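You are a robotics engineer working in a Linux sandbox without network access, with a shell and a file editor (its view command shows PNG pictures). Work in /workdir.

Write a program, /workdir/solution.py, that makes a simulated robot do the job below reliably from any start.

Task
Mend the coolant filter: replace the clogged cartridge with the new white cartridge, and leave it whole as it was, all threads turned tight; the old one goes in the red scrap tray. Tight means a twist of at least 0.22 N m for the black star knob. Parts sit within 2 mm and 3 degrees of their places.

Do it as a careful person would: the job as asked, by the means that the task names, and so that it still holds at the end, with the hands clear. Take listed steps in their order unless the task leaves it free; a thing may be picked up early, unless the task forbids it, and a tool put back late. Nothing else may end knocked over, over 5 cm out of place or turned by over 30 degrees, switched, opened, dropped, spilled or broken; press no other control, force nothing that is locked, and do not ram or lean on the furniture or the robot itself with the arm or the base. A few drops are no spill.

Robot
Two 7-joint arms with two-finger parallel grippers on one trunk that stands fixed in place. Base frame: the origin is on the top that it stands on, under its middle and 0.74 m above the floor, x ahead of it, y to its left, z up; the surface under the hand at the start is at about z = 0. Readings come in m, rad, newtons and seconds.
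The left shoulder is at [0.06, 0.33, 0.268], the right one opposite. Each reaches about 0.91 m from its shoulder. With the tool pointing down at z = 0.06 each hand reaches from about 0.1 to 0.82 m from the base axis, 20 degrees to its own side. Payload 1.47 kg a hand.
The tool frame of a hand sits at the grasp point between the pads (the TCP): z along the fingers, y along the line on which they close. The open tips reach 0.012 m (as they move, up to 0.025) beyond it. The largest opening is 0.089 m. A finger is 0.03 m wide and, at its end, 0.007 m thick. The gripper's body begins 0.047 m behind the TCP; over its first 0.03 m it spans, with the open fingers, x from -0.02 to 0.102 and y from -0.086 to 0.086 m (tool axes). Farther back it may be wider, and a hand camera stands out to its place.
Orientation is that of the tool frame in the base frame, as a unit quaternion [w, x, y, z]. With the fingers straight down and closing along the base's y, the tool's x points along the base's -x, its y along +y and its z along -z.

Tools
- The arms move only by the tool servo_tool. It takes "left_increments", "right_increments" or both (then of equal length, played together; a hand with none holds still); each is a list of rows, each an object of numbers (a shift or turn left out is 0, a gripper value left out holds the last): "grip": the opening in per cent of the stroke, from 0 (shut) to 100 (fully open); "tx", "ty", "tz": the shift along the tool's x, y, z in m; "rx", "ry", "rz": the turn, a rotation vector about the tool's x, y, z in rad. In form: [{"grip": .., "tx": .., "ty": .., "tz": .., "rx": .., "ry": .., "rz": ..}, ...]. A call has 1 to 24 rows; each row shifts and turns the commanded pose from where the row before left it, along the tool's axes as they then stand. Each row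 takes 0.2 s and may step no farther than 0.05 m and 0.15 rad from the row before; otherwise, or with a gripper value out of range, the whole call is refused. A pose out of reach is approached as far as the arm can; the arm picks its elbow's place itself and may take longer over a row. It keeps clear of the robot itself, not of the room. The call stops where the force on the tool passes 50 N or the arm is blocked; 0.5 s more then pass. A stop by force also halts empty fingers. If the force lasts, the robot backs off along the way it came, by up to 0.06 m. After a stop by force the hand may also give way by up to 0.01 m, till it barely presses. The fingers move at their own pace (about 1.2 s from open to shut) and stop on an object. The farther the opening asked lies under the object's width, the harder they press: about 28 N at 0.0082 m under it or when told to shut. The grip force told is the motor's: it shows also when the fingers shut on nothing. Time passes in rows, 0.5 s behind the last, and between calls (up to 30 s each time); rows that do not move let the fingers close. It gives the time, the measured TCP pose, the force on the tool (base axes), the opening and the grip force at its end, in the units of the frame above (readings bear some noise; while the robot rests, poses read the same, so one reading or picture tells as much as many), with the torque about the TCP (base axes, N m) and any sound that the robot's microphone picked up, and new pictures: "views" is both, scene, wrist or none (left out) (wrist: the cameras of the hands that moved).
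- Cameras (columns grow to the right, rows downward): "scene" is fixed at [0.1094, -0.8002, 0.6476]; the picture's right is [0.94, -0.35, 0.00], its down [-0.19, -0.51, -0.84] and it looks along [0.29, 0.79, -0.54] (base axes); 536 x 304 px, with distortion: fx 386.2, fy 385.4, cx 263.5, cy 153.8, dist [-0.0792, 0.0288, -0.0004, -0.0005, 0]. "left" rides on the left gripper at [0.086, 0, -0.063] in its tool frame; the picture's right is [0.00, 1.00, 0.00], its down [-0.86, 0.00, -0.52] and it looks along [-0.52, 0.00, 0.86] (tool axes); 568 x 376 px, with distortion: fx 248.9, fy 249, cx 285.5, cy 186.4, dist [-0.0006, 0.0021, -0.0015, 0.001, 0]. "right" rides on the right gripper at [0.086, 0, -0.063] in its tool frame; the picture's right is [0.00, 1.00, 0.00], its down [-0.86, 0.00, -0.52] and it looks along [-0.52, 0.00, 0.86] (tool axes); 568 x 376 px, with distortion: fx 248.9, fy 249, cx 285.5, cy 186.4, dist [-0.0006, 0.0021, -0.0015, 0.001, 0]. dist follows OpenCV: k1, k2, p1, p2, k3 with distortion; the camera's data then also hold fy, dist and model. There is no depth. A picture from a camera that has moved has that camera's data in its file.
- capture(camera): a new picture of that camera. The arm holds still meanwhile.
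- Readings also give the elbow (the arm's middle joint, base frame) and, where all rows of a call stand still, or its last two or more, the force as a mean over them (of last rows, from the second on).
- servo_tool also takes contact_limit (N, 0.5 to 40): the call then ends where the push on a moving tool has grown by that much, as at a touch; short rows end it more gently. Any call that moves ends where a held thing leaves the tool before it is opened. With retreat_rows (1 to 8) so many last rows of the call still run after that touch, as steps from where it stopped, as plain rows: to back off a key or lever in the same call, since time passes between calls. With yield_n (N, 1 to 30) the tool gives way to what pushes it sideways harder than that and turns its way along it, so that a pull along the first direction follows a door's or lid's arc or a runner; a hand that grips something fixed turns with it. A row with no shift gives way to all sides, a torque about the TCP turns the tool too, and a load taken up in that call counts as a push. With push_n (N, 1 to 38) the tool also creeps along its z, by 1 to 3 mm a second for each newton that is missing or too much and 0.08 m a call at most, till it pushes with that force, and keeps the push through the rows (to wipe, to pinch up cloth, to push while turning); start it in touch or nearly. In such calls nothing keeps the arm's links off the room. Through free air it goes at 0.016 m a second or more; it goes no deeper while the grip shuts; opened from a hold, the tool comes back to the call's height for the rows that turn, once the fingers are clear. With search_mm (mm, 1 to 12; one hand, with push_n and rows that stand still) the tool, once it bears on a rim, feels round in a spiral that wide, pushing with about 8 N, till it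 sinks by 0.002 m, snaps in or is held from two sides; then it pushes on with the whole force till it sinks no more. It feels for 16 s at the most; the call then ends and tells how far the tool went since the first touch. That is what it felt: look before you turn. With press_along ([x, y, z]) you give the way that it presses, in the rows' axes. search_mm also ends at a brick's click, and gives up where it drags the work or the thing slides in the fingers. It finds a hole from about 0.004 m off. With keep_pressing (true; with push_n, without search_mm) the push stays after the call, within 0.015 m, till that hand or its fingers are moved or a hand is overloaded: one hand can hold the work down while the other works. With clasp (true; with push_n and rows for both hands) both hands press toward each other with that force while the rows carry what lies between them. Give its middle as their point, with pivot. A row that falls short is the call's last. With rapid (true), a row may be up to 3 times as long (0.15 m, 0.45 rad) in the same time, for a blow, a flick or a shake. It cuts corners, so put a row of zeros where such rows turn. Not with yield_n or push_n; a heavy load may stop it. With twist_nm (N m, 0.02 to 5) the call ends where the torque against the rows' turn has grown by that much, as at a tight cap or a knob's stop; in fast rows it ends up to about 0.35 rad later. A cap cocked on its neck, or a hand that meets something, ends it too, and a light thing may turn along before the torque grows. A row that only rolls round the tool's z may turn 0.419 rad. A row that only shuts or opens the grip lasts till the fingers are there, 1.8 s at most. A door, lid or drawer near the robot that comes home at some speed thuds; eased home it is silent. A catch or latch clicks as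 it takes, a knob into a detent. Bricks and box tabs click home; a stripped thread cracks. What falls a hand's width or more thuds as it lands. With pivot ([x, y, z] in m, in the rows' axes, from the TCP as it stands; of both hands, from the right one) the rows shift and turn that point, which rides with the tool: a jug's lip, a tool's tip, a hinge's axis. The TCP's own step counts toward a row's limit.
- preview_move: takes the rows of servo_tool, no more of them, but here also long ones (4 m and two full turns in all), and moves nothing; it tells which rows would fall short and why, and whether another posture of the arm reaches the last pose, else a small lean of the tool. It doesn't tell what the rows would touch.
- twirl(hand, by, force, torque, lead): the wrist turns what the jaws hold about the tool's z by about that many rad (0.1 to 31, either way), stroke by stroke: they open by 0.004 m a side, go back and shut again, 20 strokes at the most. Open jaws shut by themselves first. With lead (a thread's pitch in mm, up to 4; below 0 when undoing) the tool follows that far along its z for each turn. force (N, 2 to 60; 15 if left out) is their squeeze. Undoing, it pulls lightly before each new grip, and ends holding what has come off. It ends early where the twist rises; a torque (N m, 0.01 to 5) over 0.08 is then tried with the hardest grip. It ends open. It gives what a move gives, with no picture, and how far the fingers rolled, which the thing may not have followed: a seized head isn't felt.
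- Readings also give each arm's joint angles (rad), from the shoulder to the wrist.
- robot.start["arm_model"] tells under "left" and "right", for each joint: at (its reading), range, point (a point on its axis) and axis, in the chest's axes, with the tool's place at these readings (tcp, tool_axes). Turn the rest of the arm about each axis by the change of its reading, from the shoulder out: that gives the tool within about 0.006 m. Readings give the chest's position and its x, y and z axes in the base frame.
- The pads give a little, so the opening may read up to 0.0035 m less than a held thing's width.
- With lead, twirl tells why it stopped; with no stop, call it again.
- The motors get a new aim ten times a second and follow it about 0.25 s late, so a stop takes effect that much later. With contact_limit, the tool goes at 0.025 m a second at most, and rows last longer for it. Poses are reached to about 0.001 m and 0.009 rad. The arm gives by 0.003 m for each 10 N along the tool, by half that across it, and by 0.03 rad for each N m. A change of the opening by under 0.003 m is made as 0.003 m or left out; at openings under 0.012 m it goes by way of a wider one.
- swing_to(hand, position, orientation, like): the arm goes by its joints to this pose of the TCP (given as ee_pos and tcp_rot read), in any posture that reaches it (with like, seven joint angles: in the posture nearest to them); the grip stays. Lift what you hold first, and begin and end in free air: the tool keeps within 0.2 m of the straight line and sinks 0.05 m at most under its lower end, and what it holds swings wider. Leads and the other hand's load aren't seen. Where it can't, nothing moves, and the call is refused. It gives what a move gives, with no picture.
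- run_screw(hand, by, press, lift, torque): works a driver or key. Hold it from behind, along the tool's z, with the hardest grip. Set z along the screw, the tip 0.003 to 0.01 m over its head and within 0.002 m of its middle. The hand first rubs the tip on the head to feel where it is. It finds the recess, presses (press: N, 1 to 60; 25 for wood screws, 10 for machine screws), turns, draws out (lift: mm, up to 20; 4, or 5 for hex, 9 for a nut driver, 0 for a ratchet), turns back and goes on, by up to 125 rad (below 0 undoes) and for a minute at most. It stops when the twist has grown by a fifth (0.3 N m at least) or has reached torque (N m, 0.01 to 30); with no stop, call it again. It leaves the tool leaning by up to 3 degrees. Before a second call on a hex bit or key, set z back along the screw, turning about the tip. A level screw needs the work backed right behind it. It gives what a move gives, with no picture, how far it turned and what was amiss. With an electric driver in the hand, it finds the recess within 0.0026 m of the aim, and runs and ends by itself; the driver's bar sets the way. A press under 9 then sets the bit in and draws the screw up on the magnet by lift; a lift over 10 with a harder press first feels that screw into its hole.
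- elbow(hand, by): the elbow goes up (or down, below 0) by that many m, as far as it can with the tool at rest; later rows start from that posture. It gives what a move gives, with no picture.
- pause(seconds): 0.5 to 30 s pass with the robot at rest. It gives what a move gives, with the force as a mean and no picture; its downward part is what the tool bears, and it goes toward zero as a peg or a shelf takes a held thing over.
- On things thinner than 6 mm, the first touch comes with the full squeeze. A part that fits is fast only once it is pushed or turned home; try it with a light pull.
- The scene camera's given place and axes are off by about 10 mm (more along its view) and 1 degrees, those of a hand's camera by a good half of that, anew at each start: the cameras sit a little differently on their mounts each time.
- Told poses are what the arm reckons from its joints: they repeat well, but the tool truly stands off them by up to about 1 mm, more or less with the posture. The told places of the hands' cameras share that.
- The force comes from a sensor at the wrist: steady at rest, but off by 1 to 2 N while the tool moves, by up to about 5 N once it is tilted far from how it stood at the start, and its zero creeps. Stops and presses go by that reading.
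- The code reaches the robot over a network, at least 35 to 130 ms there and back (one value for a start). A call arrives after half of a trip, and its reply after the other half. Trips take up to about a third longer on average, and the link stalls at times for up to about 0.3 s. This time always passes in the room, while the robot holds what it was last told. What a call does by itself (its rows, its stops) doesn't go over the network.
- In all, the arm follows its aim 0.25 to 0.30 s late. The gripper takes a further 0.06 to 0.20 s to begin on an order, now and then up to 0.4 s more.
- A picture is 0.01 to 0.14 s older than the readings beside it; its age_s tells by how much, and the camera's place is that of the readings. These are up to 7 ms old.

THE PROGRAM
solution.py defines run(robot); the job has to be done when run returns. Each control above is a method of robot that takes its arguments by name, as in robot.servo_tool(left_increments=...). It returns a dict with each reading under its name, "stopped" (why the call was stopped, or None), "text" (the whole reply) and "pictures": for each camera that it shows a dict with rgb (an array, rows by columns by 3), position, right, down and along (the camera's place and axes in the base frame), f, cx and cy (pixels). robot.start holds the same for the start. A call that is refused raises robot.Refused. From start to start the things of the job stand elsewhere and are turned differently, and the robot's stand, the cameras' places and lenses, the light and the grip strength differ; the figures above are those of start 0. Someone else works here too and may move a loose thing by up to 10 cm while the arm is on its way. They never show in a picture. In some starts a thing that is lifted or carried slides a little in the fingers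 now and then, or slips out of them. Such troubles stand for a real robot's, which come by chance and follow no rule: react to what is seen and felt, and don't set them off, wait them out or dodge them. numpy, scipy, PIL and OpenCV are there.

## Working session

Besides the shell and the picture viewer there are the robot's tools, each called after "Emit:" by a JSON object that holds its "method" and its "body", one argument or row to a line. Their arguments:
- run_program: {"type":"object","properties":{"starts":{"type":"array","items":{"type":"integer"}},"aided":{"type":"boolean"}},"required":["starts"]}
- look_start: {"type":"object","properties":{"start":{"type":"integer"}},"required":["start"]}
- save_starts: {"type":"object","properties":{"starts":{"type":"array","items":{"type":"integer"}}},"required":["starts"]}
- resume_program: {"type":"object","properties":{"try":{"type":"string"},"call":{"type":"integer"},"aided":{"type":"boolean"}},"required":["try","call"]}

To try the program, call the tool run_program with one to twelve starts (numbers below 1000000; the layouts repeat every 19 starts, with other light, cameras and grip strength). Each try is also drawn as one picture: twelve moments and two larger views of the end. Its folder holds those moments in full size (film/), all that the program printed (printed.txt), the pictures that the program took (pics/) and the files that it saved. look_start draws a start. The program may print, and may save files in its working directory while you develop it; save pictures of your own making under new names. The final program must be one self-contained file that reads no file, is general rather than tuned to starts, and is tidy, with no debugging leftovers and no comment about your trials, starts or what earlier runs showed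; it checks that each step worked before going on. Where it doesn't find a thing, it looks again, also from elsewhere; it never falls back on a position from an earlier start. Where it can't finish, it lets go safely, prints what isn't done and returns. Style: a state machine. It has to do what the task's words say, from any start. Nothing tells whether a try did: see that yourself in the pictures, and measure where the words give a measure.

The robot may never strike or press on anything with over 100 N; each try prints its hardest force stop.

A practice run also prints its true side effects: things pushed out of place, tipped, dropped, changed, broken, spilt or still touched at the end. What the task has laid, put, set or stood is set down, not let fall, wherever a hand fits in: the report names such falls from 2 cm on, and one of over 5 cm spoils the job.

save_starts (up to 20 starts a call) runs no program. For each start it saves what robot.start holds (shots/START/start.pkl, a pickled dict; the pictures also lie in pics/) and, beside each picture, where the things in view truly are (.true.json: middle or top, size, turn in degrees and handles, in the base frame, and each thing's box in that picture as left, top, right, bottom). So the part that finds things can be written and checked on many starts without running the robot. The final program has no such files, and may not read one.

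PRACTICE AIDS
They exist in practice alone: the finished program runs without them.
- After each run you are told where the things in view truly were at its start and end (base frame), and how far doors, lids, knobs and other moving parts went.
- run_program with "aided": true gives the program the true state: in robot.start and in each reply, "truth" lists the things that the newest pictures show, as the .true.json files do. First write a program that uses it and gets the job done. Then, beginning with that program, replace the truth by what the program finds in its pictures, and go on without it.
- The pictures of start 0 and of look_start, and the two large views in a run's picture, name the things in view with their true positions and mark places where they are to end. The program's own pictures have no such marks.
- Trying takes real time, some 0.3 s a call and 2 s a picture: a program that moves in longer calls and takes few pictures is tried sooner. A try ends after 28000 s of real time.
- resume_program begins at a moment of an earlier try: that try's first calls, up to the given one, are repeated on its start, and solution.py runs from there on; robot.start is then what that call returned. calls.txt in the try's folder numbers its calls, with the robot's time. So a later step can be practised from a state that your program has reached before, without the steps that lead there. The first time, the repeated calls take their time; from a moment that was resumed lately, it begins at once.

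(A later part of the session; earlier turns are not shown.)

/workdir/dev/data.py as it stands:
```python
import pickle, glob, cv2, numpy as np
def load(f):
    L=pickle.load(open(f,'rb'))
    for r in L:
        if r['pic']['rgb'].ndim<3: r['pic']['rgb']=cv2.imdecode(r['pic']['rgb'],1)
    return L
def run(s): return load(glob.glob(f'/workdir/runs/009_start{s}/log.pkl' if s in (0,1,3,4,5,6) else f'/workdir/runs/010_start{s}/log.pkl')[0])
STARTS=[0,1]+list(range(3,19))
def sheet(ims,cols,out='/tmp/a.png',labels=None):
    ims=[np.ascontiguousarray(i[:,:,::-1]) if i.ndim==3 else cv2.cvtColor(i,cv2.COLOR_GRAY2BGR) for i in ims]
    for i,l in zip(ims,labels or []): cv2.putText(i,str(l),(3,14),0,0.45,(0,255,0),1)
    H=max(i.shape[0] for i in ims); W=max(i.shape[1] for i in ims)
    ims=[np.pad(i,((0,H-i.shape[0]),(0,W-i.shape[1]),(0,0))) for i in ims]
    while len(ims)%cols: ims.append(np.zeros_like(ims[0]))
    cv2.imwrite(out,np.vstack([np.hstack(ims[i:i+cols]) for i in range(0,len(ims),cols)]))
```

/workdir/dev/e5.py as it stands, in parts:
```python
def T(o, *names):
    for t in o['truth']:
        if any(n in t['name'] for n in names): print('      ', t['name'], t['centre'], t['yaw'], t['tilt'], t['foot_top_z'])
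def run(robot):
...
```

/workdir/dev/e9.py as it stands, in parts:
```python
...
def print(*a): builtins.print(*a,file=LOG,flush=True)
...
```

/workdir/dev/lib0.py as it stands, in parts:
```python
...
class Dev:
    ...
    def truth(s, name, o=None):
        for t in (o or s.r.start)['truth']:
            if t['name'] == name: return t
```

View /tmp/a.png

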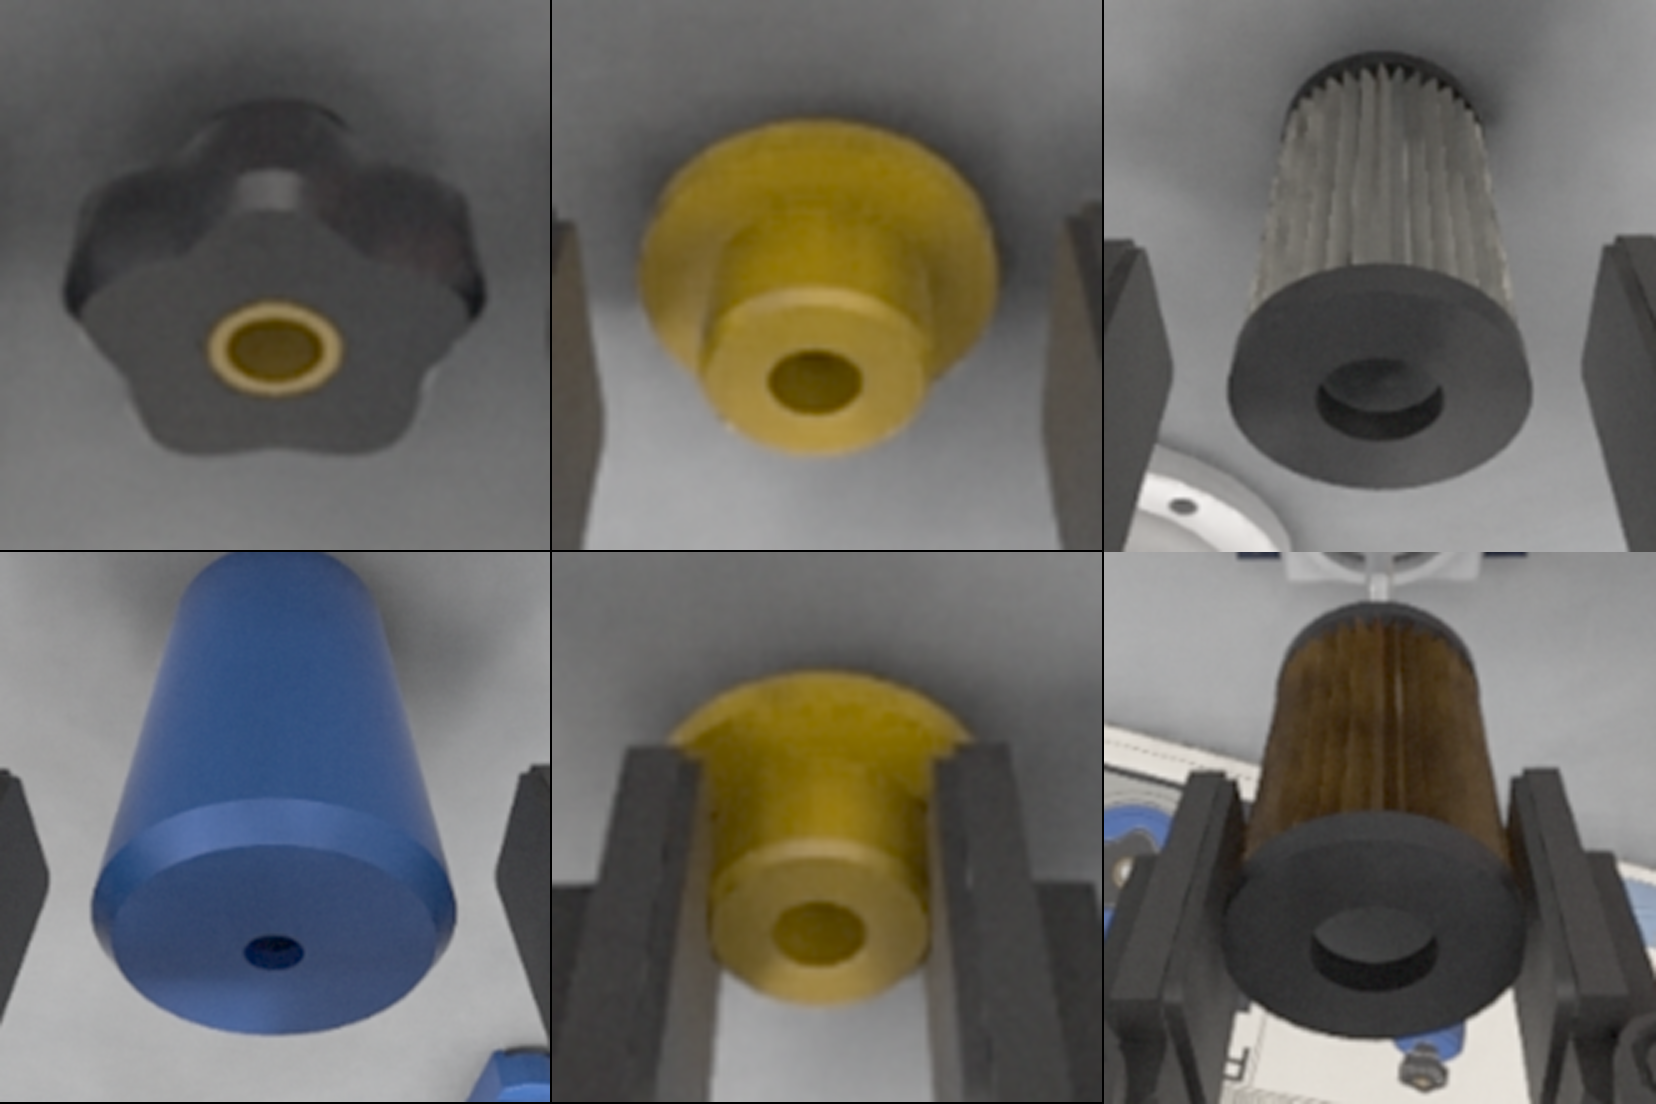

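View /tmp/b.png

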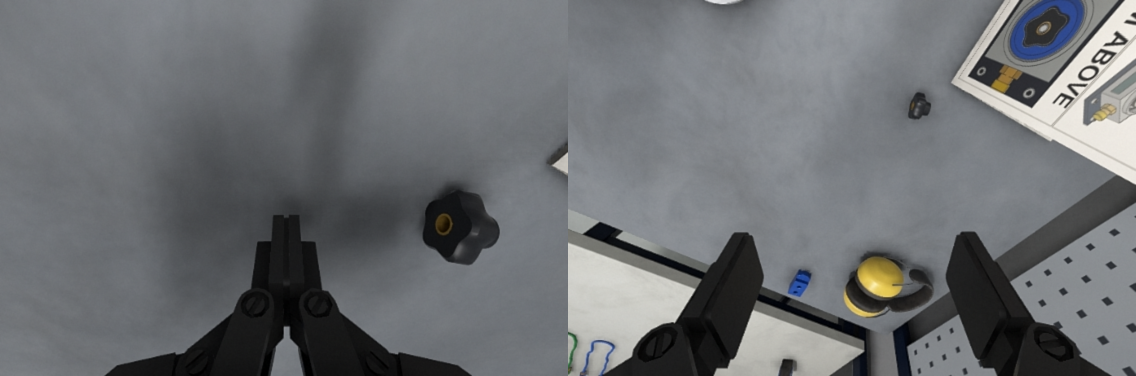

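```bash
cd /workdir/dev; cat > vis.py <<'EOF'
import math
from dataclasses import dataclass, field

import cv2
import numpy as np
from scipy.optimize import least_squares
from scipy.spatial.transform import Rotation

UP = np.array([0.0, 0.0, 1.0])


def turn(rotvec):
    return Rotation.from_rotvec(rotvec).as_matrix()


def rotvec_of(matrix):
    return Rotation.from_matrix(matrix).as_rotvec()


def wrap(angle):
    return (angle + math.pi) % (2 * math.pi) - math.pi


class Pose:
    """A frame: its origin p and its axes, the columns of R."""

    def __init__(self, p, R=None):
        self.p = np.array(p, float)
        self.R = np.eye(3) if R is None else R

    def __matmul__(self, other):
        return Pose(self.outer(other.p), self.R @ other.R)

    def inverse(self):
        return Pose(-self.R.T @ self.p, self.R.T)

    def outer(self, points):
        return points @ self.R.T + self.p

    def inner(self, points):
        return (points - self.p) @ self.R

    def nudged(self, twist):
        return Pose(self.p + twist[:3], turn(twist[3:]) @ self.R)


TONES = {
    'dark': (-0.33, -0.33, -0.33),
    'blue': (-1.0, 0.0, 1.0),
    'yellow': (0.5, 0.5, -1.0),
    'red': (1.0, -0.5, -0.5),
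}


class Camera:
    def __init__(self):
        s, c = 0.5165, 0.8563
        self.told = Pose([0.086, 0.0, -0.063], np.array([[0, -c, -s], [1, 0, 0], [0, -s, c]]))
        self.mount = self.told
        self.white = np.array([110.0, 110.0, 110.0])
        self.zoom = 1.0


def sample(image, uv):
    flat = uv.reshape(-1, uv.shape[-2], 2).astype(np.float32)
    return cv2.remap(image, flat, None, cv2.INTER_LINEAR).reshape(uv.shape[:-1] + image.shape[2:])


class View:
    def __init__(self, camera, picture, tool, opening):
        self.camera, self.picture, self.tool, self.opening = camera, picture, tool, opening
        self.rgb = (picture['rgb'] / camera.white).astype(np.float32)
        self.light = cv2.GaussianBlur(self.rgb.max(2), (0, 0), 3) + 0.15
        self.slopes = {}

    @property
    def eye(self):
        return self.tool @ self.camera.mount

    def project(self, points):
        local = self.eye.inner(points)
        x, y = np.moveaxis(local[..., :2] / np.maximum(local[..., 2:], 0.01), -1, 0)
        lens = self.picture
        k1, k2, p1, p2, _ = lens['dist']
        rr = x * x + y * y
        radial = (1 + k1 * rr + k2 * rr * rr) * self.camera.zoom
        u = x * radial + 2 * p1 * x * y + p2 * (rr + 2 * x * x)
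        v = y * radial + 2 * p2 * x * y + p1 * (rr + 2 * y * y)
        return np.stack([u * lens['f'] + lens['cx'], v * lens['fy'] + lens['cy']], -1)

    def shows(self, points):
        uv = self.project(points)
        inside = np.all((uv > 3) & (uv < np.array(self.rgb.shape[1::-1]) - 4), -1)
        return inside & ~self.behind_fingers(points)

    def behind_fingers(self, points):
        eye = self.camera.mount.p
        rays = self.tool.inner(points) - eye
        rays[..., 1] = np.abs(rays[..., 1] + eye[1]) - eye[1] * np.sign(rays[..., 1] + eye[1])
        return np.zeros(points.shape[:-1], bool)

    def tone(self, name):
        return self.rgb @ np.float32(TONES[name])

    def contrast(self, name, uv, normals, blur=0.7):
        if (name, blur) not in self.slopes:
            image = cv2.GaussianBlur(self.tone(name), (0, 0), blur)
            self.slopes[name, blur] = np.dstack(np.gradient(image)[::-1]) * max(1.0, blur)
        return -(sample(self.slopes[name, blur], uv) * normals).sum(-1)
EOF
cat > dv.py <<'EOF'
from data import *
from vis import *
import vis
np.set_printoptions(precision=4,suppress=True,linewidth=170)
K,H,Y,O,N='black star knob','blue filter housing','yellow retainer','clogged cartridge','white cartridge'
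def views(s):
    L=run(s); cam=Camera()
    cam.white=np.median(np.concatenate([r['pic']['rgb'][40:230,150:420].reshape(-1,3) for r in L[:4]]),0)
    T=[]
    for r in L:
        p=r['pic']; Rc=Rotation.from_matrix(np.c_[p['right'],p['down'],p['along']]).as_matrix()
        T.append(Pose(p['position'],Rc)@cam.told.inverse())
    off=np.median([t.p-r['state']['right_ee_pos'] for t,r in zip(T,L)],0)
    V=[]
    for t,r in zip(T,L):
        v=View(cam,r['pic'],Pose(t.p-off,t.R),r['state']['right_width']); v.tag=r['tag']; v.truth={x['name']:x for x in r['truth']}; V.append(v)
    return cam,V
EOF
cat > c2.py <<'EOF'
from dv import *
import pickle
def ring(v,c0):
    c=np.array(c0,float); a=np.linspace(0,2*np.pi,32,endpoint=False); U=np.c_[np.cos(a),np.sin(a),0*a]
    g=np.stack(np.meshgrid(*[np.arange(-.010,.0101,.0005)]*2,[0]),-1).reshape(-1,3)
    y=v.tone('yellow')
    sc=sample(y,v.project(c+g[:,None]+.0048*U)).clip(None,.5).mean(1)-sample(y,v.project(c+g[:,None]+.009*U)).mean(1)
    c=c+g[sc.argmax()]; r=.0056
    for it in range(4):
        t=np.linspace(-.002,.002,41)
        P=c+U[:,None]*(r+t)[None,:,None]; uv=v.project(P); n=uv[:,-1]-uv[:,0]; n/=np.linalg.norm(n,axis=1)[:,None]
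        k=v.contrast('yellow',uv,n[:,None]); e=t[k.argmax(1)]
        x=np.linalg.lstsq(np.c_[U[:,:2],np.ones(32)],e,rcond=None)[0]; c[:2]+=x[:2]; r+=x[2]
    return c,r
res={}
for s in STARTS:
    cam,V=views(s); rod=np.r_[V[0].truth[K]['centre'][:2],.154]
    W=V[:11]; obs=[]
    for v in W:
        c,r=ring(v,rod); obs.append(v.project(c))
    def f(x,use,zoom):
        cam.mount=cam.told.nudged(x[:6]); cam.zoom=1+x[8]*zoom
        return np.r_[np.concatenate([(W[i].project(rod+[x[6],x[7],0])-obs[i])/.3 for i in use]),x[:3]/.004,x[3:6]/.01,x[8]/.02]
    for zoom in (0,1):
        o=least_squares(f,np.zeros(9),args=(range(11),zoom),x_scale=.001,loss='soft_l1'); x=o.x
        print(s,zoom,(x[:3]*1e3).round(1),np.degrees(x[3:6]).round(2),'rod',(x[6:8]*1e3).round(2),'zoom',x[8].round(4),'rms',(o.fun[:22]*.3).std().round(2),np.abs(o.fun[:22]*.3).max().round(2),round(r*1e3,2),cam.white)
        if zoom==0: res[s]=x
pickle.dump(res,open('cal.pkl','wb'))
EOF
python3 c2.py
```

```text
0 0 [ 1.9 -2.  -5.1] [-0.38 -0.39  0.18] rod [-0.02 -0.06] zoom 0.0 rms 1.44 6.58 5.33 [104. 107. 111.]
0 1 [ 2.2 -2.  -5.7] [-0.39 -0.38  0.2 ] rod [-0.01 -0.06] zoom 0.0046 rms 1.44 6.61 5.33 [104. 107. 111.]
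1 0 [ 2.7 -5.6  1.8] [0.04 0.58 0.18] rod [ 0.13 -0.24] zoom 0.0 rms 0.18 0.63 6.03 [130. 123. 121.]
1 1 [ 3.1 -5.6  1.3] [0.03 0.55 0.2 ] rod [ 0.15 -0.25] zoom 0.0033 rms 0.17 0.54 6.03 [130. 123. 121.]
3 0 [ 5.7  1.9 -3.8] [-0.31 -0.31  0.28] rod [-0.39 -0.81] zoom 0.0 rms 0.2 0.56 5.5 [116. 117. 122.]
3 1 [ 5.2  1.9 -2.9] [-0.31 -0.33  0.25] rod [-0.41 -0.79] zoom -0.0074 rms 0.19 0.51 5.5 [116. 117. 122.]
4 0 [ 0.7 -3.9 -5.1] [ 0.21 -0.11 -0.08] rod [0.22 0.14] zoom 0.0 rms 0.19 0.61 5.42 [105. 105. 110.]
4 1 [-0.2 -3.9 -3.7] [ 0.21 -0.09 -0.08] rod [0.21 0.11] zoom -0.0088 rms 0.16 0.48 5.42 [105. 105. 110.]
5 0 [ 1.   0.4 -7.2] [-0.13 -0.05 -0.22] rod [ 0.04 -0.04] zoom 0.0 rms 0.22 0.49 5.22 [82. 86. 88.]
5 1 [ 1.6  0.4 -8. ] [-0.13 -0.07 -0.22] rod [ 0.06 -0.02] zoom 0.0043 rms 0.2 0.43 5.22 [82. 86. 88.]
6 0 [-6.2 -0.   5.1] [ 0.43 -0.28 -0.16] rod [0.52 0.15] zoom 0.0 rms 0.22 0.55 6.01 [100. 104. 108.]
6 1 [-6.3 -0.   5.2] [ 0.43 -0.29 -0.17] rod [0.52 0.15] zoom -0.0015 rms 0.22 0.49 6.01 [100. 104. 108.]
7 0 [ 2.4  2.7 -0.9] [-0.28 -0.29  0.34] rod [0.36 0.09] zoom 0.0 rms 0.13 0.37 5.67 [127. 123. 124.]
7 1 [ 2.5  2.7 -1. ] [-0.27 -0.29  0.34] rod [0.36 0.09] zoom 0.0009 rms 0.13 0.37 5.67 [127. 123. 124.]
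8 0 [-6.2 -0.4  4.2] [-0.35 -0.36 -0.18] rod [-0.02  0.11] zoom 0.0 rms 0.29 0.6 6.0 [125. 125. 129.]
8 1 [-6.7 -0.5  5. ] [-0.36 -0.38 -0.24] rod [-0.05  0.11] zoom -0.0074 rms 0.27 0.63 6.0 [125. 125. 129.]
9 0 [ 2.9 -2.2 -1.2] [ 0.26 -0.06 -0.11] rod [0.08 0.67] zoom 0.0 rms 0.18 0.35 5.76 [112. 106. 103.]
9 1 [ 2.8 -2.2 -1.1] [ 0.26 -0.06 -0.1 ] rod [0.07 0.67] zoom -0.0012 rms 0.18 0.33 5.76 [112. 106. 103.]
10 0 [ 1.1  0.2 -7.3] [ 0.01 -0.25  0.16] rod [0.13 0.11] zoom 0.0 rms 0.23 0.49 5.18 [117. 114. 118.]
10 1 [-0.3  0.2 -5.6] [-0.   -0.18  0.18] rod [0.05 0.08] zoom -0.009 rms 0.19 0.41 5.18 [117. 114. 118.]
11 0 [-0.3 -2.7  3.8] [-0.35 -0.26  0.49] rod [0.06 1.13] zoom 0.0 rms 0.53 1.66 5.9 [ 85.  98. 109.]
11 1 [-1.9 -2.7  5.9] [-0.3  -0.21  0.45] rod [-0.07  1.1 ] zoom -0.0157 rms 0.48 1.5 5.9 [ 85.  98. 109.]
12 0 [ 1.5 -1.3  2.1] [-0.11 -0.43  0.14] rod [0.32 0.02] zoom 0.0 rms 0.12 0.25 5.94 [112. 112. 112.]
12 1 [ 1.1 -1.3  2.7] [-0.11 -0.41  0.13] rod [0.3  0.03] zoom -0.0044 rms 0.1 0.19 5.94 [112. 112. 112.]
13 0 [-11.   -3.3  13.4] [-0.02 -0.03  0.12] rod [0.02 0.14] zoom 0.0 rms 0.26 0.68 7.02 [117. 110. 122.]
13 1 [-10.4  -3.2  12.6] [-0.02 -0.04  0.12] rod [0.03 0.21] zoom 0.0071 rms 0.24 0.78 7.02 [117. 110. 122.]
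14 0 [-4.1 -2.5 12.1] [-0.03 -0.73  0.48] rod [0.06 0.11] zoom 0.0 rms 0.26 0.58 6.78 [115. 122. 129.]
14 1 [-4.3 -2.5 12.6] [-0.03 -0.76  0.46] rod [0.05 0.12] zoom -0.0049 rms 0.25 0.57 6.78 [115. 122. 129.]
15 0 [ 3.1  2.7 -4.4] [-0.23  0.41  0.19] rod [ 0.32 -0.18] zoom 0.0 rms 0.19 0.41 5.46 [127. 126. 130.]
15 1 [ 2.7  2.7 -3.7] [-0.24  0.4   0.19] rod [ 0.32 -0.19] zoom -0.0054 rms 0.19 0.39 5.46 [127. 126. 130.]
16 0 [-3.9 -4.  -1.1] [-0.   -0.47 -0.22] rod [ 0.25 -0.09] zoom 0.0 rms 0.17 0.41 5.58 [128. 136. 139.]
16 1 [-3.6 -4.  -1.5] [-0.01 -0.46 -0.22] rod [ 0.26 -0.09] zoom 0.0035 rms 0.16 0.42 5.58 [128. 136. 139.]
17 0 [-3.   1.3  9. ] [ 0.4   0.04 -0.35] rod [ 0.57 -0.2 ] zoom 0.0 rms 0.28 0.66 6.71 [119. 122. 125.]
17 1 [-3.2  1.3  9.3] [ 0.41  0.05 -0.35] rod [ 0.56 -0.2 ] zoom -0.0022 rms 0.28 0.65 6.71 [119. 122. 125.]
18 0 [ 1.7 -3.6  1.6] [ 0.35 -0.34  0.11] rod [ 0.37 -0.01] zoom 0.0 rms 0.18 0.51 6.0 [124. 122. 124.]
18 1 [ 1.2 -3.6  2.3] [ 0.35 -0.33  0.1 ] rod [ 0.35 -0.  ] zoom -0.0047 rms 0.17 0.33 6.0 [124. 122. 124.]
```

```bash
cd /workdir/dev; python3 - <<'EOF'
s=open('vis.py').read()
a=s.index('    def behind_fingers'); b=s.index('    def tone(')
s=s[:a]+'''    def behind_fingers(self, points):
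        """Tells for each point whether a finger stands between it and the camera."""
        eye = self.camera.mount.p
        rays = self.tool.inner(points) - eye
        rays[np.abs(rays) < 1e-9] = 1e-9
        hidden = np.zeros(points.shape[:-1], bool)
        for low, high in finger_boxes(self.opening):
            a, b = (low - eye) / rays, (high - eye) / rays
            enter, leave = np.minimum(a, b).max(-1), np.maximum(a, b).min(-1)
            hidden |= (enter < leave) & (enter < 1) & (leave > 0)
        return hidden

'''+s[b:]
s=s.replace('''class View:''','''def fingertip(opening):
    """How far the tips reach past the TCP: they swing back as the fingers open."""
    return np.interp(opening, [0.0, 0.02, 0.042, 0.056, 0.072, 0.089], [0.025, 0.025, 0.024, 0.0216, 0.018, 0.012])


def finger_boxes(opening):
    tip, inside = fingertip(opening), opening / 2
    boxes = []
    for half, near, far, back, front in ((0.016, -0.0005, 0.008, -0.06, 0.001), (0.016, 0.0, 0.014, -0.06, -0.018),
                                         (0.019, 0.004, 0.028, -0.09, -0.04), (0.019, 0.0, 0.055, -0.12, -0.06)):
        low, high = np.array([-half, inside + near, tip + back]), np.array([half, inside + far, tip + front])
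        boxes += [(low, high), (low * [1, -1, 1], high * [1, -1, 1])]
    return boxes


class View:''')
s+='''

ANGLES = np.linspace(0, 2 * math.pi, 60, endpoint=False)
CIRCLE = np.stack([np.cos(ANGLES), np.sin(ANGLES), 0 * ANGLES], 1)


def rims(*circles, notch=0.0):
    """Points on circles (radius, height in mm) round the z axis, notched five times for a star."""
    dip = notch * (1 - np.cos(5 * ANGLES))[:, None] / 2
    return np.concatenate([CIRCLE * (r - dip) + UP * z for r, z in circles]) / 1000


@dataclass
class Shape:
    pieces: list
    marks: list


KNOB = Shape([('dark', rims((9, 0), (9, 12))), ('dark', rims((16.5, 11), (18, 12.5), (18, 21.5), (16.5, 23), notch=4))],
             [('yellow', 5.7, 23, 1)])
HOUSING = Shape([('blue', rims((28, 0), (28, 85), (24, 89)))], [('dark', 4.5, 89, 1), ('dark', 25, 0, -1)])
RETAINER = Shape([('yellow', rims((8, 0), (8, 5))), ('yellow', rims((18, 5), (18, 9))), ('yellow', rims((11, 9), (11, 20.5), (10.5, 21)))],
                 [('dark', 4.5, 21, 1), ('dark', 4.5, 0, -1)])
CARTRIDGE = Shape([('dark', rims((21, 0), (21, 4))), (None, rims((20, 4), (20, 60))), ('dark', rims((21, 60), (21, 64)))],
                  [('dark', 8.5, 64, 1), ('dark', 8.5, 0, -1)])


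def outline(shape, pose, view, spacing=3.0):
    """The edges that a part should show: a list of (tone, points, outward normals in the picture)."""
    eye = view.eye.p
    hulls, edges = [], []
    for tone, local in shape.pieces:
        points = pose.outer(local)
        uv = view.project(points)
        order = cv2.convexHull(uv.astype(np.float32), returnPoints=False)[:, 0]
        hulls.append((tone, points[order], uv[order]))
    for tone, radius, height, side in shape.marks:
        points = pose.outer(rims((radius, height)))
        sight = eye - points[0]
        if side * (sight @ pose.R[:, 2]) > 0.25 * np.linalg.norm(sight):
            uv = view.project(points)
            order = cv2.convexHull(uv.astype(np.float32), returnPoints=False)[:, 0]
            hulls.append((tone, points[order], uv[order]))
    sides = [np.roll(uv, -1, 0) - uv for _, _, uv in hulls]
    lengths = [np.linalg.norm(side, axis=1) + 1e-9 for side in sides]
    outward = [side[:, ::-1] * [1, -1] / length[:, None] for side, length in zip(sides, lengths)]
    for i, (tone, corners, corner_uv) in enumerate(hulls):
        if tone is None:
            continue
        ends = np.cumsum(lengths[i])
        along = np.linspace(0, ends[-1], max(12, int(ends[-1] / spacing)), endpoint=False)
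        k = np.searchsorted(ends, along)
        rest = ((ends[k] - along) / lengths[i][k])[:, None]
        points = corners[k] * rest + np.roll(corners, -1, 0)[k] * (1 - rest)
        uv, keep = view.project(points), view.shows(points)
        for j, (other, _, other_uv) in enumerate(hulls[:len(shape.pieces)] if i < len(shape.pieces) else []):
            if j != i:
                free = ((uv[:, None] - other_uv) * outward[j]).sum(2).max(1) > 0.3
                if other != tone:
                    free |= (pose.inner(points)[:, :2] * ((eye - points) @ pose.R)[:, :2]).sum(1) > 0
                keep &= free
        if keep.any():
            edges.append((tone, points[keep], outward[i][k][keep]))
    return edges


def edge_offsets(view, tone, uv, normals, reach):
    """For each point the offset (px) and the contrast of the best edge along its normal."""
    steps = np.arange(-reach - 0.5, reach + 0.6, 0.5)
    contrast = view.contrast(tone, uv[:, None] + steps[:, None] * normals[:, None], normals[:, None])
    contrast /= sample(view.light, uv)[:, None]
    middle = contrast[:, 1:-1]
    peaks = np.where((middle >= contrast[:, :-2]) & (middle > contrast[:, 2:]), middle, 0)
    k = (peaks * np.exp(-0.5 * (steps[1:-1] / reach) ** 2)).argmax(1)
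    row = np.arange(len(uv))
    before, at, after = contrast[row, k], contrast[row, k + 1], contrast[row, k + 2]
    shift = np.clip(0.5 * (after - before) / np.maximum(2 * at - before - after, 1e-6), -1, 1)
    return steps[k + 1] + 0.5 * shift, peaks[row, k]


SHARP = 0.04


def fit(shape, guess, views, freedom, reaches=(5, 4, 3, 2, 2)):
    """Moves a part's pose till its outline lies on the pictures' edges.

    The rows of freedom are the twists that the pose may take, each as long as is to be expected.
    Gives the pose and the share of the outline that was found.
    """
    amounts, pose, share = np.zeros(len(freedom)), guess, 0.0
    for reach in reaches:
        slopes, offsets, contrasts = [], [], []
        for view in views:
            for tone, points, normals in outline(shape, pose, view):
                uv = view.project(points)
                moves = freedom[:, None, :3] + np.cross(freedom[:, None, 3:], points - pose.p)
                slopes.append(((view.project(points + 0.01 * moves) - uv) * normals).sum(2).T / 0.01)
                offset, contrast = edge_offsets(view, tone, uv, normals, reach)
                offsets.append(offset)
                contrasts.append(contrast)
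        if not slopes:
            return pose, 0.0
        slopes, offsets = np.concatenate(slopes), np.concatenate(offsets)
        trust = np.clip(np.concatenate(contrasts) / SHARP, 0, 1)
        step = np.zeros(len(freedom))
        for _ in range(4):
            weights = trust ** 2 / (1 + ((offsets - slopes @ step) / (0.35 * reach)) ** 2) ** 2
            weighted = slopes.T * weights
            step = np.linalg.solve(weighted @ slopes + np.eye(len(step)), weighted @ offsets - amounts)
        amounts += step
        pose = guess.nudged(amounts @ freedom)
        share = float(np.mean(trust * np.exp(-0.5 * (offsets - slopes @ step) ** 2)))
    return pose, share
'''
open('vis.py','w').write(s)
s=open('c2.py').read()
s=s.replace('np.arange(-.010,.0101,.0005)','np.arange(-.018,.0181,.0005)').replace('x[:3]/.004','x[:3]/.01').replace('for zoom in (0,1)','for zoom in (0,)')
s=s.replace('''    W=V[:11]; obs=[]
    for v in W:
        c,r=ring(v,rod); obs.append(v.project(c))''','''    W=V[:11]; obs=[]
    cam.mount=cam.told.nudged(old[s][:6])
    for v in W:
        c,r=ring(v,rod); obs.append(v.project(c))''').replace('res={}','res={}; old=pickle.load(open("cal.pkl","rb"))')
open('c2.py','w').write(s)
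EOF
python3 c2.py
cat >> dv.py <<'EOF'
import pickle
def calibrated(s):
    cam,V=views(s); x=pickle.load(open('/workdir/dev/cal.pkl','rb'))[s]; cam.mount=cam.told.nudged(x[:6]); return cam,V
HT={K:.023,H:.089,Y:.021,O:.064,N:.064}
def SH(n): return {K:vis.KNOB,H:vis.HOUSING,Y:vis.RETAINER,O:vis.CARTRIDGE,N:vis.CARTRIDGE}[n]
def tpose(v,n):
    t=v.truth[n]; return Pose(np.array(t['centre'])-UP*HT[n]/2,turn(UP*math.radians(t['yaw'])))
def draw(v,shape,pose,size=400,label=None,half=None):
    E=outline(shape,pose,v); uv=v.project(pose.outer(np.concatenate([p for _,p in shape.pieces])))
    c=(uv.min(0)+uv.max(0))/2; h=half or max(np.ptp(uv,axis=0).max()/2*1.2,20); k=size/(2*h)
    M=np.array([[k,0,size/2-k*c[0]],[0,k,size/2-k*c[1]]])
    im=cv2.warpAffine(((v.rgb*.45).clip(0,1)**.65*255).astype(np.uint8),M,(size,size),flags=cv2.INTER_CUBIC)
    for tone,P,n in E:
        for q in v.project(P): cv2.circle(im,tuple(np.round((M@np.r_[q,1])*16).astype(int)),16,(0,255,0),-1,cv2.LINE_AA,4)
    if label: cv2.putText(im,label,(3,size-6),0,0.42,(255,0,255),1)
    return im
FLAT=np.eye(6)[[0,1,5]]*[.005,.005,1,1,1,.3]
EOF
cat > c3.py <<'EOF'
from dv import *
import sys
s=int(sys.argv[1]); cam,V=calibrated(s); ims=[]
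for n in (K,H,Y,N):
    for t in ('hover','around','gripped','above'):
        v=[v for v in V if v.tag==t+' '+n][-1]
        p,q=fit(SH(n),tpose(v,n),[v],FLAT)
        ims.append(draw(v,SH(n),p,440,'%s %.2f %s'%(t,q,((p.p-tpose(v,n).p)*1e3).round(1))))
sheet(ims,4)
EOF
python3 c3.py 7
```

```text
0 0 [ 1.9 -2.1 -5.1] [-0.38 -0.4   0.18] rod [-0.02 -0.06] zoom 0.0 rms 1.44 6.59 5.77 [104. 107. 111.]
1 0 [ 2.7 -5.5  1.8] [-0.05  0.6   0.34] rod [ 0.11 -0.25] zoom 0.0 rms 1.66 7.81 5.76 [130. 123. 121.]
3 0 [ 5.8  2.  -3.9] [-0.31 -0.32  0.29] rod [-0.39 -0.8 ] zoom 0.0 rms 0.19 0.48 5.84 [116. 117. 122.]
4 0 [ 0.8 -3.9 -5.1] [ 0.21 -0.11 -0.09] rod [0.23 0.14] zoom 0.0 rms 0.19 0.6 5.82 [105. 105. 110.]
5 0 [ 1.   0.3 -7.3] [-0.13 -0.05 -0.23] rod [ 0.03 -0.04] zoom 0.0 rms 0.22 0.5 5.75 [82. 86. 88.]
6 0 [-6.2 -0.   5.1] [ 0.42 -0.27 -0.15] rod [0.51 0.15] zoom 0.0 rms 0.22 0.55 5.63 [100. 104. 108.]
7 0 [ 2.5  2.7 -0.9] [-0.28 -0.29  0.34] rod [0.35 0.08] zoom 0.0 rms 0.13 0.37 5.8 [127. 123. 124.]
8 0 [-6.4 -0.4  4.3] [-0.35 -0.34 -0.16] rod [-0.02  0.11] zoom 0.0 rms 0.29 0.64 5.72 [125. 125. 129.]
9 0 [ 2.9 -2.2 -1.2] [ 0.25 -0.07 -0.1 ] rod [0.07 0.67] zoom 0.0 rms 0.18 0.36 5.87 [112. 106. 103.]
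10 0 [ 1.2  0.2 -7.3] [ 0.01 -0.26  0.16] rod [0.13 0.11] zoom 0.0 rms 0.23 0.5 5.75 [117. 114. 118.]
11 0 [-0.4 -2.7  3.8] [-0.34 -0.25  0.47] rod [0.06 1.13] zoom 0.0 rms 0.53 1.65 5.65 [ 85.  98. 109.]
12 0 [ 1.6 -1.3  2.1] [-0.11 -0.44  0.14] rod [0.32 0.02] zoom 0.0 rms 0.12 0.26 5.85 [112. 112. 112.]
13 0 [-11.   -3.3  13.4] [-0.03 -0.03  0.12] rod [0.02 0.13] zoom 0.0 rms 0.26 0.68 5.7 [117. 110. 122.]
14 0 [-4.2 -2.5 12.1] [-0.04 -0.72  0.47] rod [0.06 0.1 ] zoom 0.0 rms 0.27 0.59 5.78 [115. 122. 129.]
15 0 [ 3.2  2.8 -4.5] [-0.23  0.4   0.19] rod [ 0.32 -0.17] zoom 0.0 rms 0.19 0.44 5.72 [127. 126. 130.]
16 0 [-3.9 -4.1 -1. ] [-0.   -0.46 -0.23] rod [ 0.25 -0.1 ] zoom 0.0 rms 0.17 0.4 5.74 [128. 136. 139.]
17 0 [-3.1  1.3  9.1] [ 0.41  0.04 -0.36] rod [ 0.56 -0.21] zoom 0.0 rms 0.29 0.65 5.84 [119. 122. 125.]
18 0 [ 1.7 -3.6  1.6] [ 0.35 -0.34  0.11] rod [ 0.37 -0.  ] zoom 0.0 rms 0.18 0.49 5.91 [124. 122. 124.]
```

View /tmp/a.png

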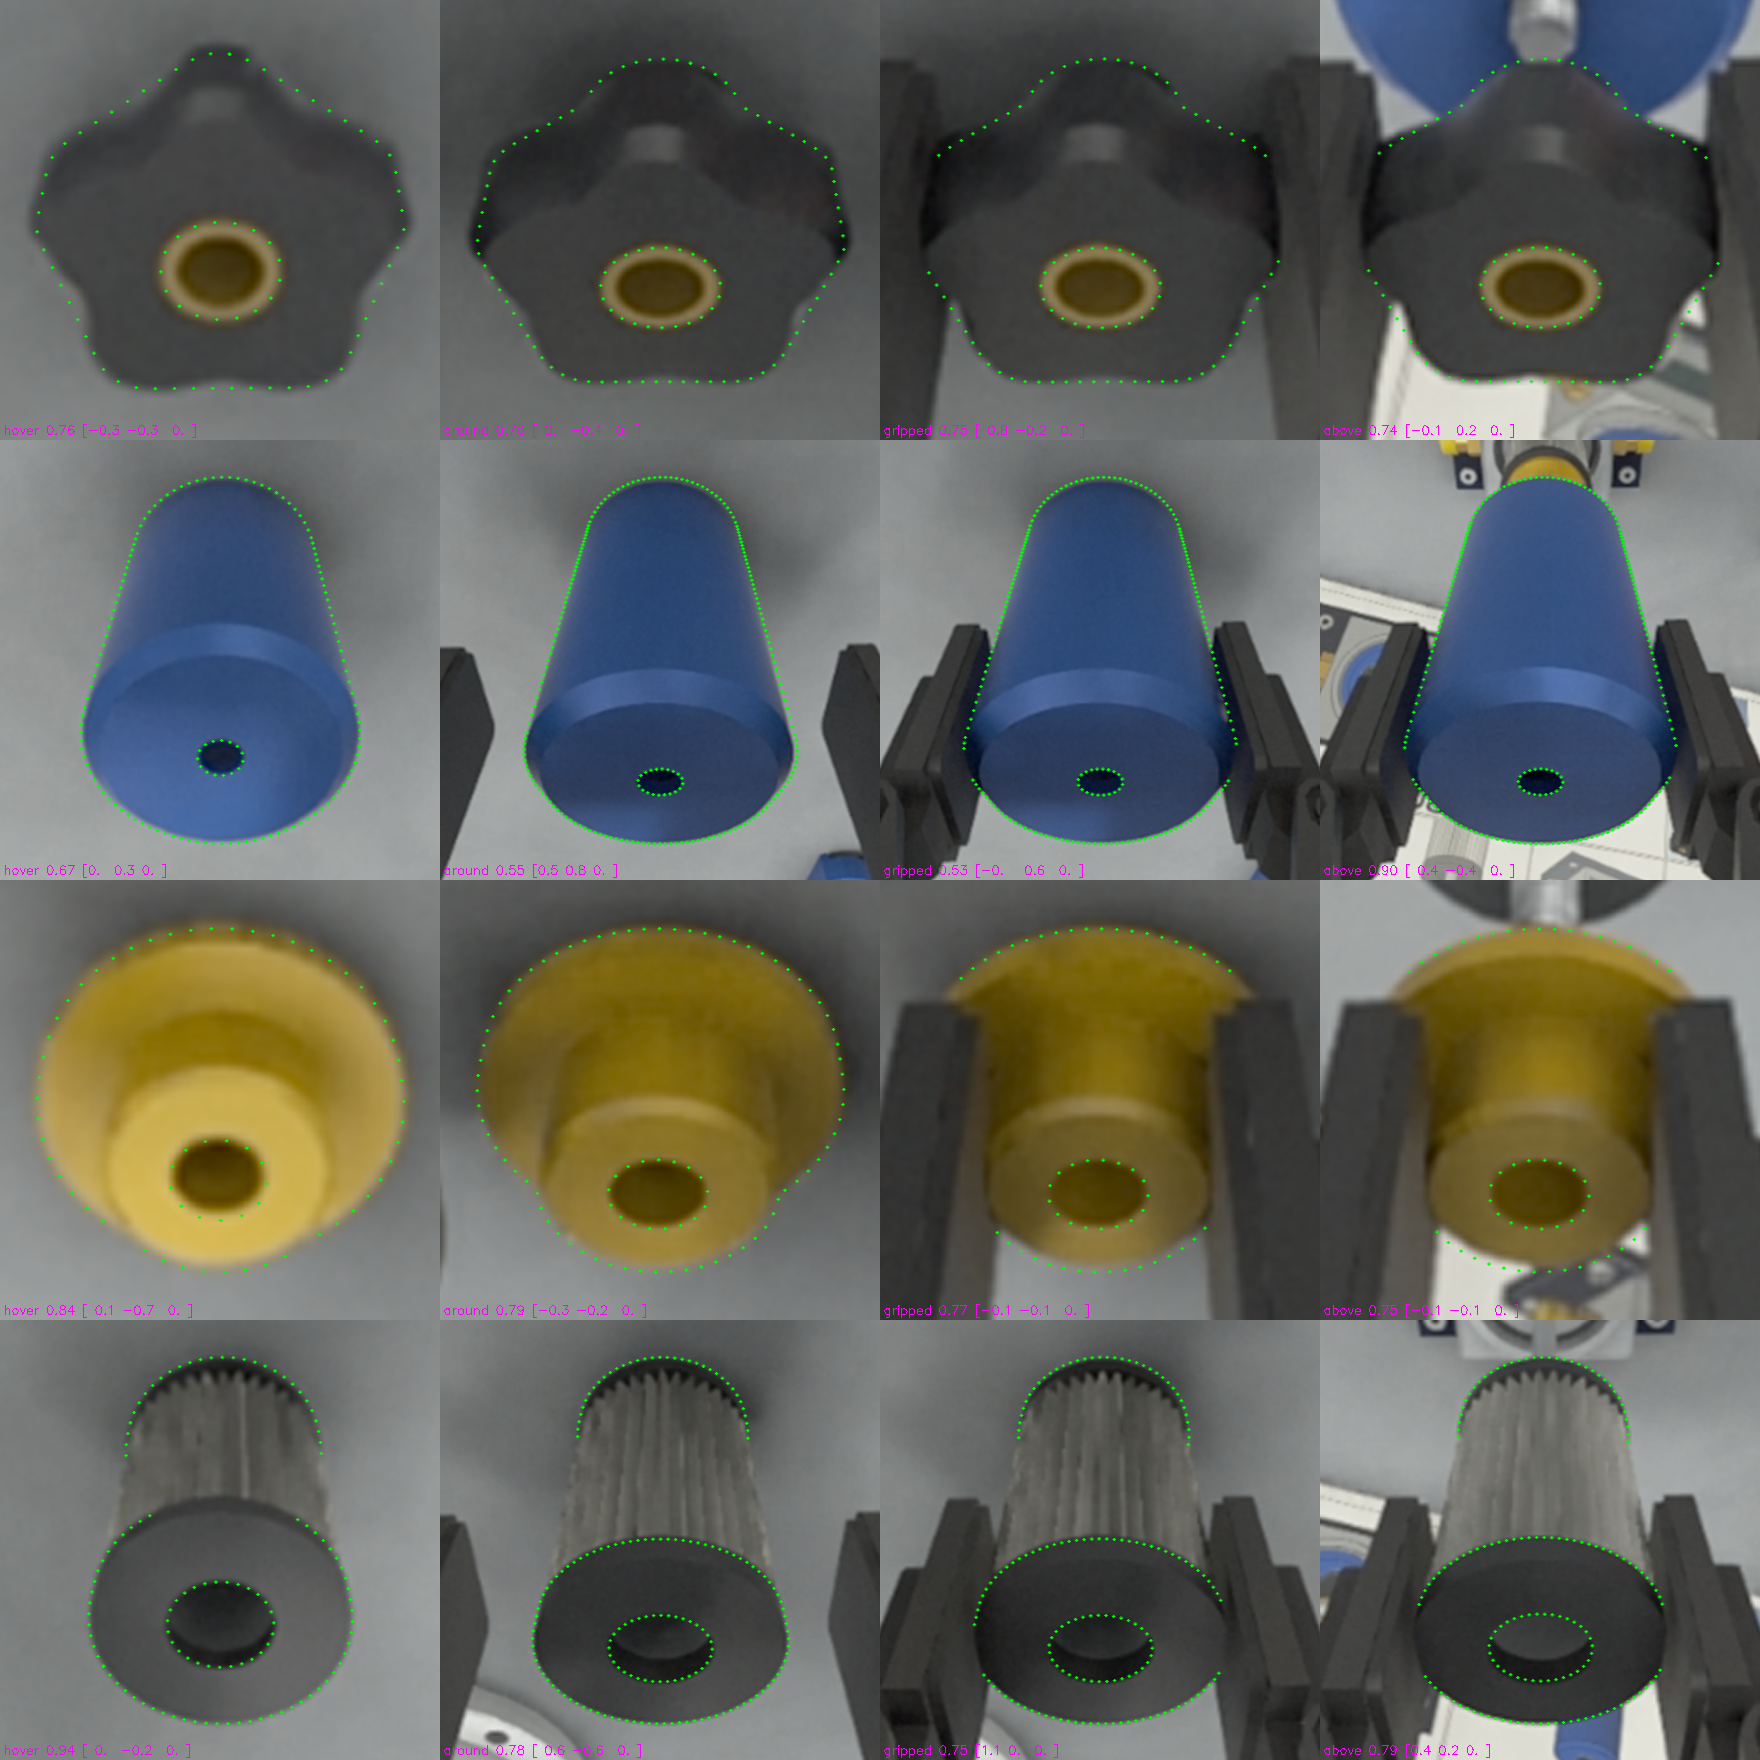

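```bash
cd /workdir/dev; sed -i 's/            if j != i:/            if abs(j - i) == 1:/' vis.py
cat > c4.py <<'EOF'
from dv import *
from scipy.optimize import minimize
D={K:[],H:[],Y:[],N:[]}
for s in STARTS[::2]:
    cam,V=calibrated(s)
    for v in V:
        for n in D:
            if v.tag.split(' ')[0] in('hover','around','parked') and v.tag.endswith(n) and v.truth[n]['foot_top_z'][0]<.002: D[n].append(v)
mk={K:(lambda a:Shape([('dark',rims((a[0],0),(a[0],12))),('dark',rims((a[1]-a[5],a[2]),(a[1],a[2]+a[5]),(a[1],a[3]-a[5]),(a[1]-a[5],a[3]),notch=4))],[('yellow',a[4],a[6],1)]),[9,18,11,23,5.7,1.5,23]),
H:(lambda a:Shape([('blue',rims((a[0],0),(a[0],a[1]),(a[2],a[3])))],[('dark',a[4],a[5],1)]),[28,85,24,89,4.5,89]),
Y:(lambda a:Shape([('yellow',rims((8,0),(8,5))),('yellow',rims((a[0],a[1]),(a[0],a[2]))),('yellow',rims((a[3],9),(a[3],a[4]-a[5]),(a[3]-a[5],a[4])))],[('dark',a[6],a[7],1)]),[18,5,9,11,21,1,4.5,21]),
N:(lambda a:Shape([('dark',rims((a[0],a[4]),(a[0],4))),(None,rims((20,4),(20,60))),('dark',rims((a[0],a[1]),(a[0],a[2])))],[('dark',a[3],a[5],1)]),[21,60,64,8.5,0,64])}
for n,(f,a) in mk.items():
    a=np.array(a,float); a0=a.copy()
    for it in range(4):
        P=[fit(f(a),tpose(v,n),[v],FLAT) for v in D[n]]
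        A=[];b=[]
        for v,(p,q) in zip(D[n],P):
            E=outline(f(a),p,v); uv=np.concatenate([v.project(e[1]) for e in E]); nn=np.concatenate([e[2] for e in E])
            oc=[edge_offsets(v,e[0],v.project(e[1]),e[2],2) for e in E]; o=np.concatenate([x[0] for x in oc]); c=np.concatenate([x[1] for x in oc])
            J=[]
            for k in range(len(a)):
                a2=a.copy(); a2[k]+=.3; E2=outline(f(a2),p,v,1.0); u2=np.concatenate([v.project(e[1]) for e in E2])
                d=u2[None]-uv[:,None]; j=np.linalg.norm(d,axis=2).argmin(1); J.append(np.clip((d[np.arange(len(uv)),j]*nn).sum(1)/.3,-3,3))
            J=np.array(J).T; w=np.clip(c/SHARP,0,1)/(1+(o/.7)**2)
            Jp=np.array([((v.project(np.concatenate([e[1] for e in E])+d*1e-3)-uv)*nn).sum(1) for d in np.eye(3)[:2]]).T*w[:,None]
            Q=np.eye(len(o))-Jp@np.linalg.pinv(Jp)
            A.append(Q@(J*w[:,None])); b.append(Q@(o*w))
        A=np.vstack(A);b=np.concatenate(b)
        a+=np.linalg.solve(A.T@A+3*np.eye(len(a)),A.T@b+3*(a0-a))
        print(n,len(D[n]),np.mean([q for p,q in P]).round(3),a.round(2))
EOF
time python3 c4.py
```

```text
black star knob 24 0.727 [ 9.1  18.13 11.05 22.91  5.79  1.61 22.91]
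black star knob 24 0.746 [ 9.1  18.23 11.17 22.88  5.82  1.69 22.89]
black star knob 24 0.752 [ 9.12 18.31 11.24 22.87  5.83  1.79 22.89]
black star knob 24 0.756 [ 9.17 18.38 11.23 22.84  5.84  1.86 22.85]
blue filter housing 22 0.754 [27.82 84.87 24.21 88.63  4.42 88.91]
blue filter housing 22 0.848 [27.77 84.64 24.18 88.44  4.4  88.7 ]
blue filter housing 22 0.895 [27.77 84.42 24.13 88.3   4.4  88.52]
blue filter housing 22 0.911 [27.78 84.27 24.1  88.2   4.41 88.4 ]
yellow retainer 26 0.873 [17.83  5.4   9.26 10.73 21.35  1.01  4.34 21.2 ]
yellow retainer 26 0.933 [17.78  5.52  9.28 10.59 21.43  1.    4.27 21.21]
yellow retainer 26 0.943 [17.75  5.61  9.32 10.55 21.51  1.02  4.26 21.24]
yellow retainer 26 0.945 [17.74  5.64  9.35 10.52 21.52  1.01  4.26 21.25]
white cartridge 24 0.79 [20.97 59.53 64.03  8.75  0.15 64.13]
white cartridge 24 0.867 [20.95 59.39 64.09  8.81  0.39 64.19]
white cartridge 24 0.882 [20.93 59.34 64.13  8.83  0.5  64.23]
white cartridge 24 0.884 [20.91 59.34 64.19  8.83  0.6  64.27]
real	0m20.305s
user	0m19.727s
sys	0m0.736s
```

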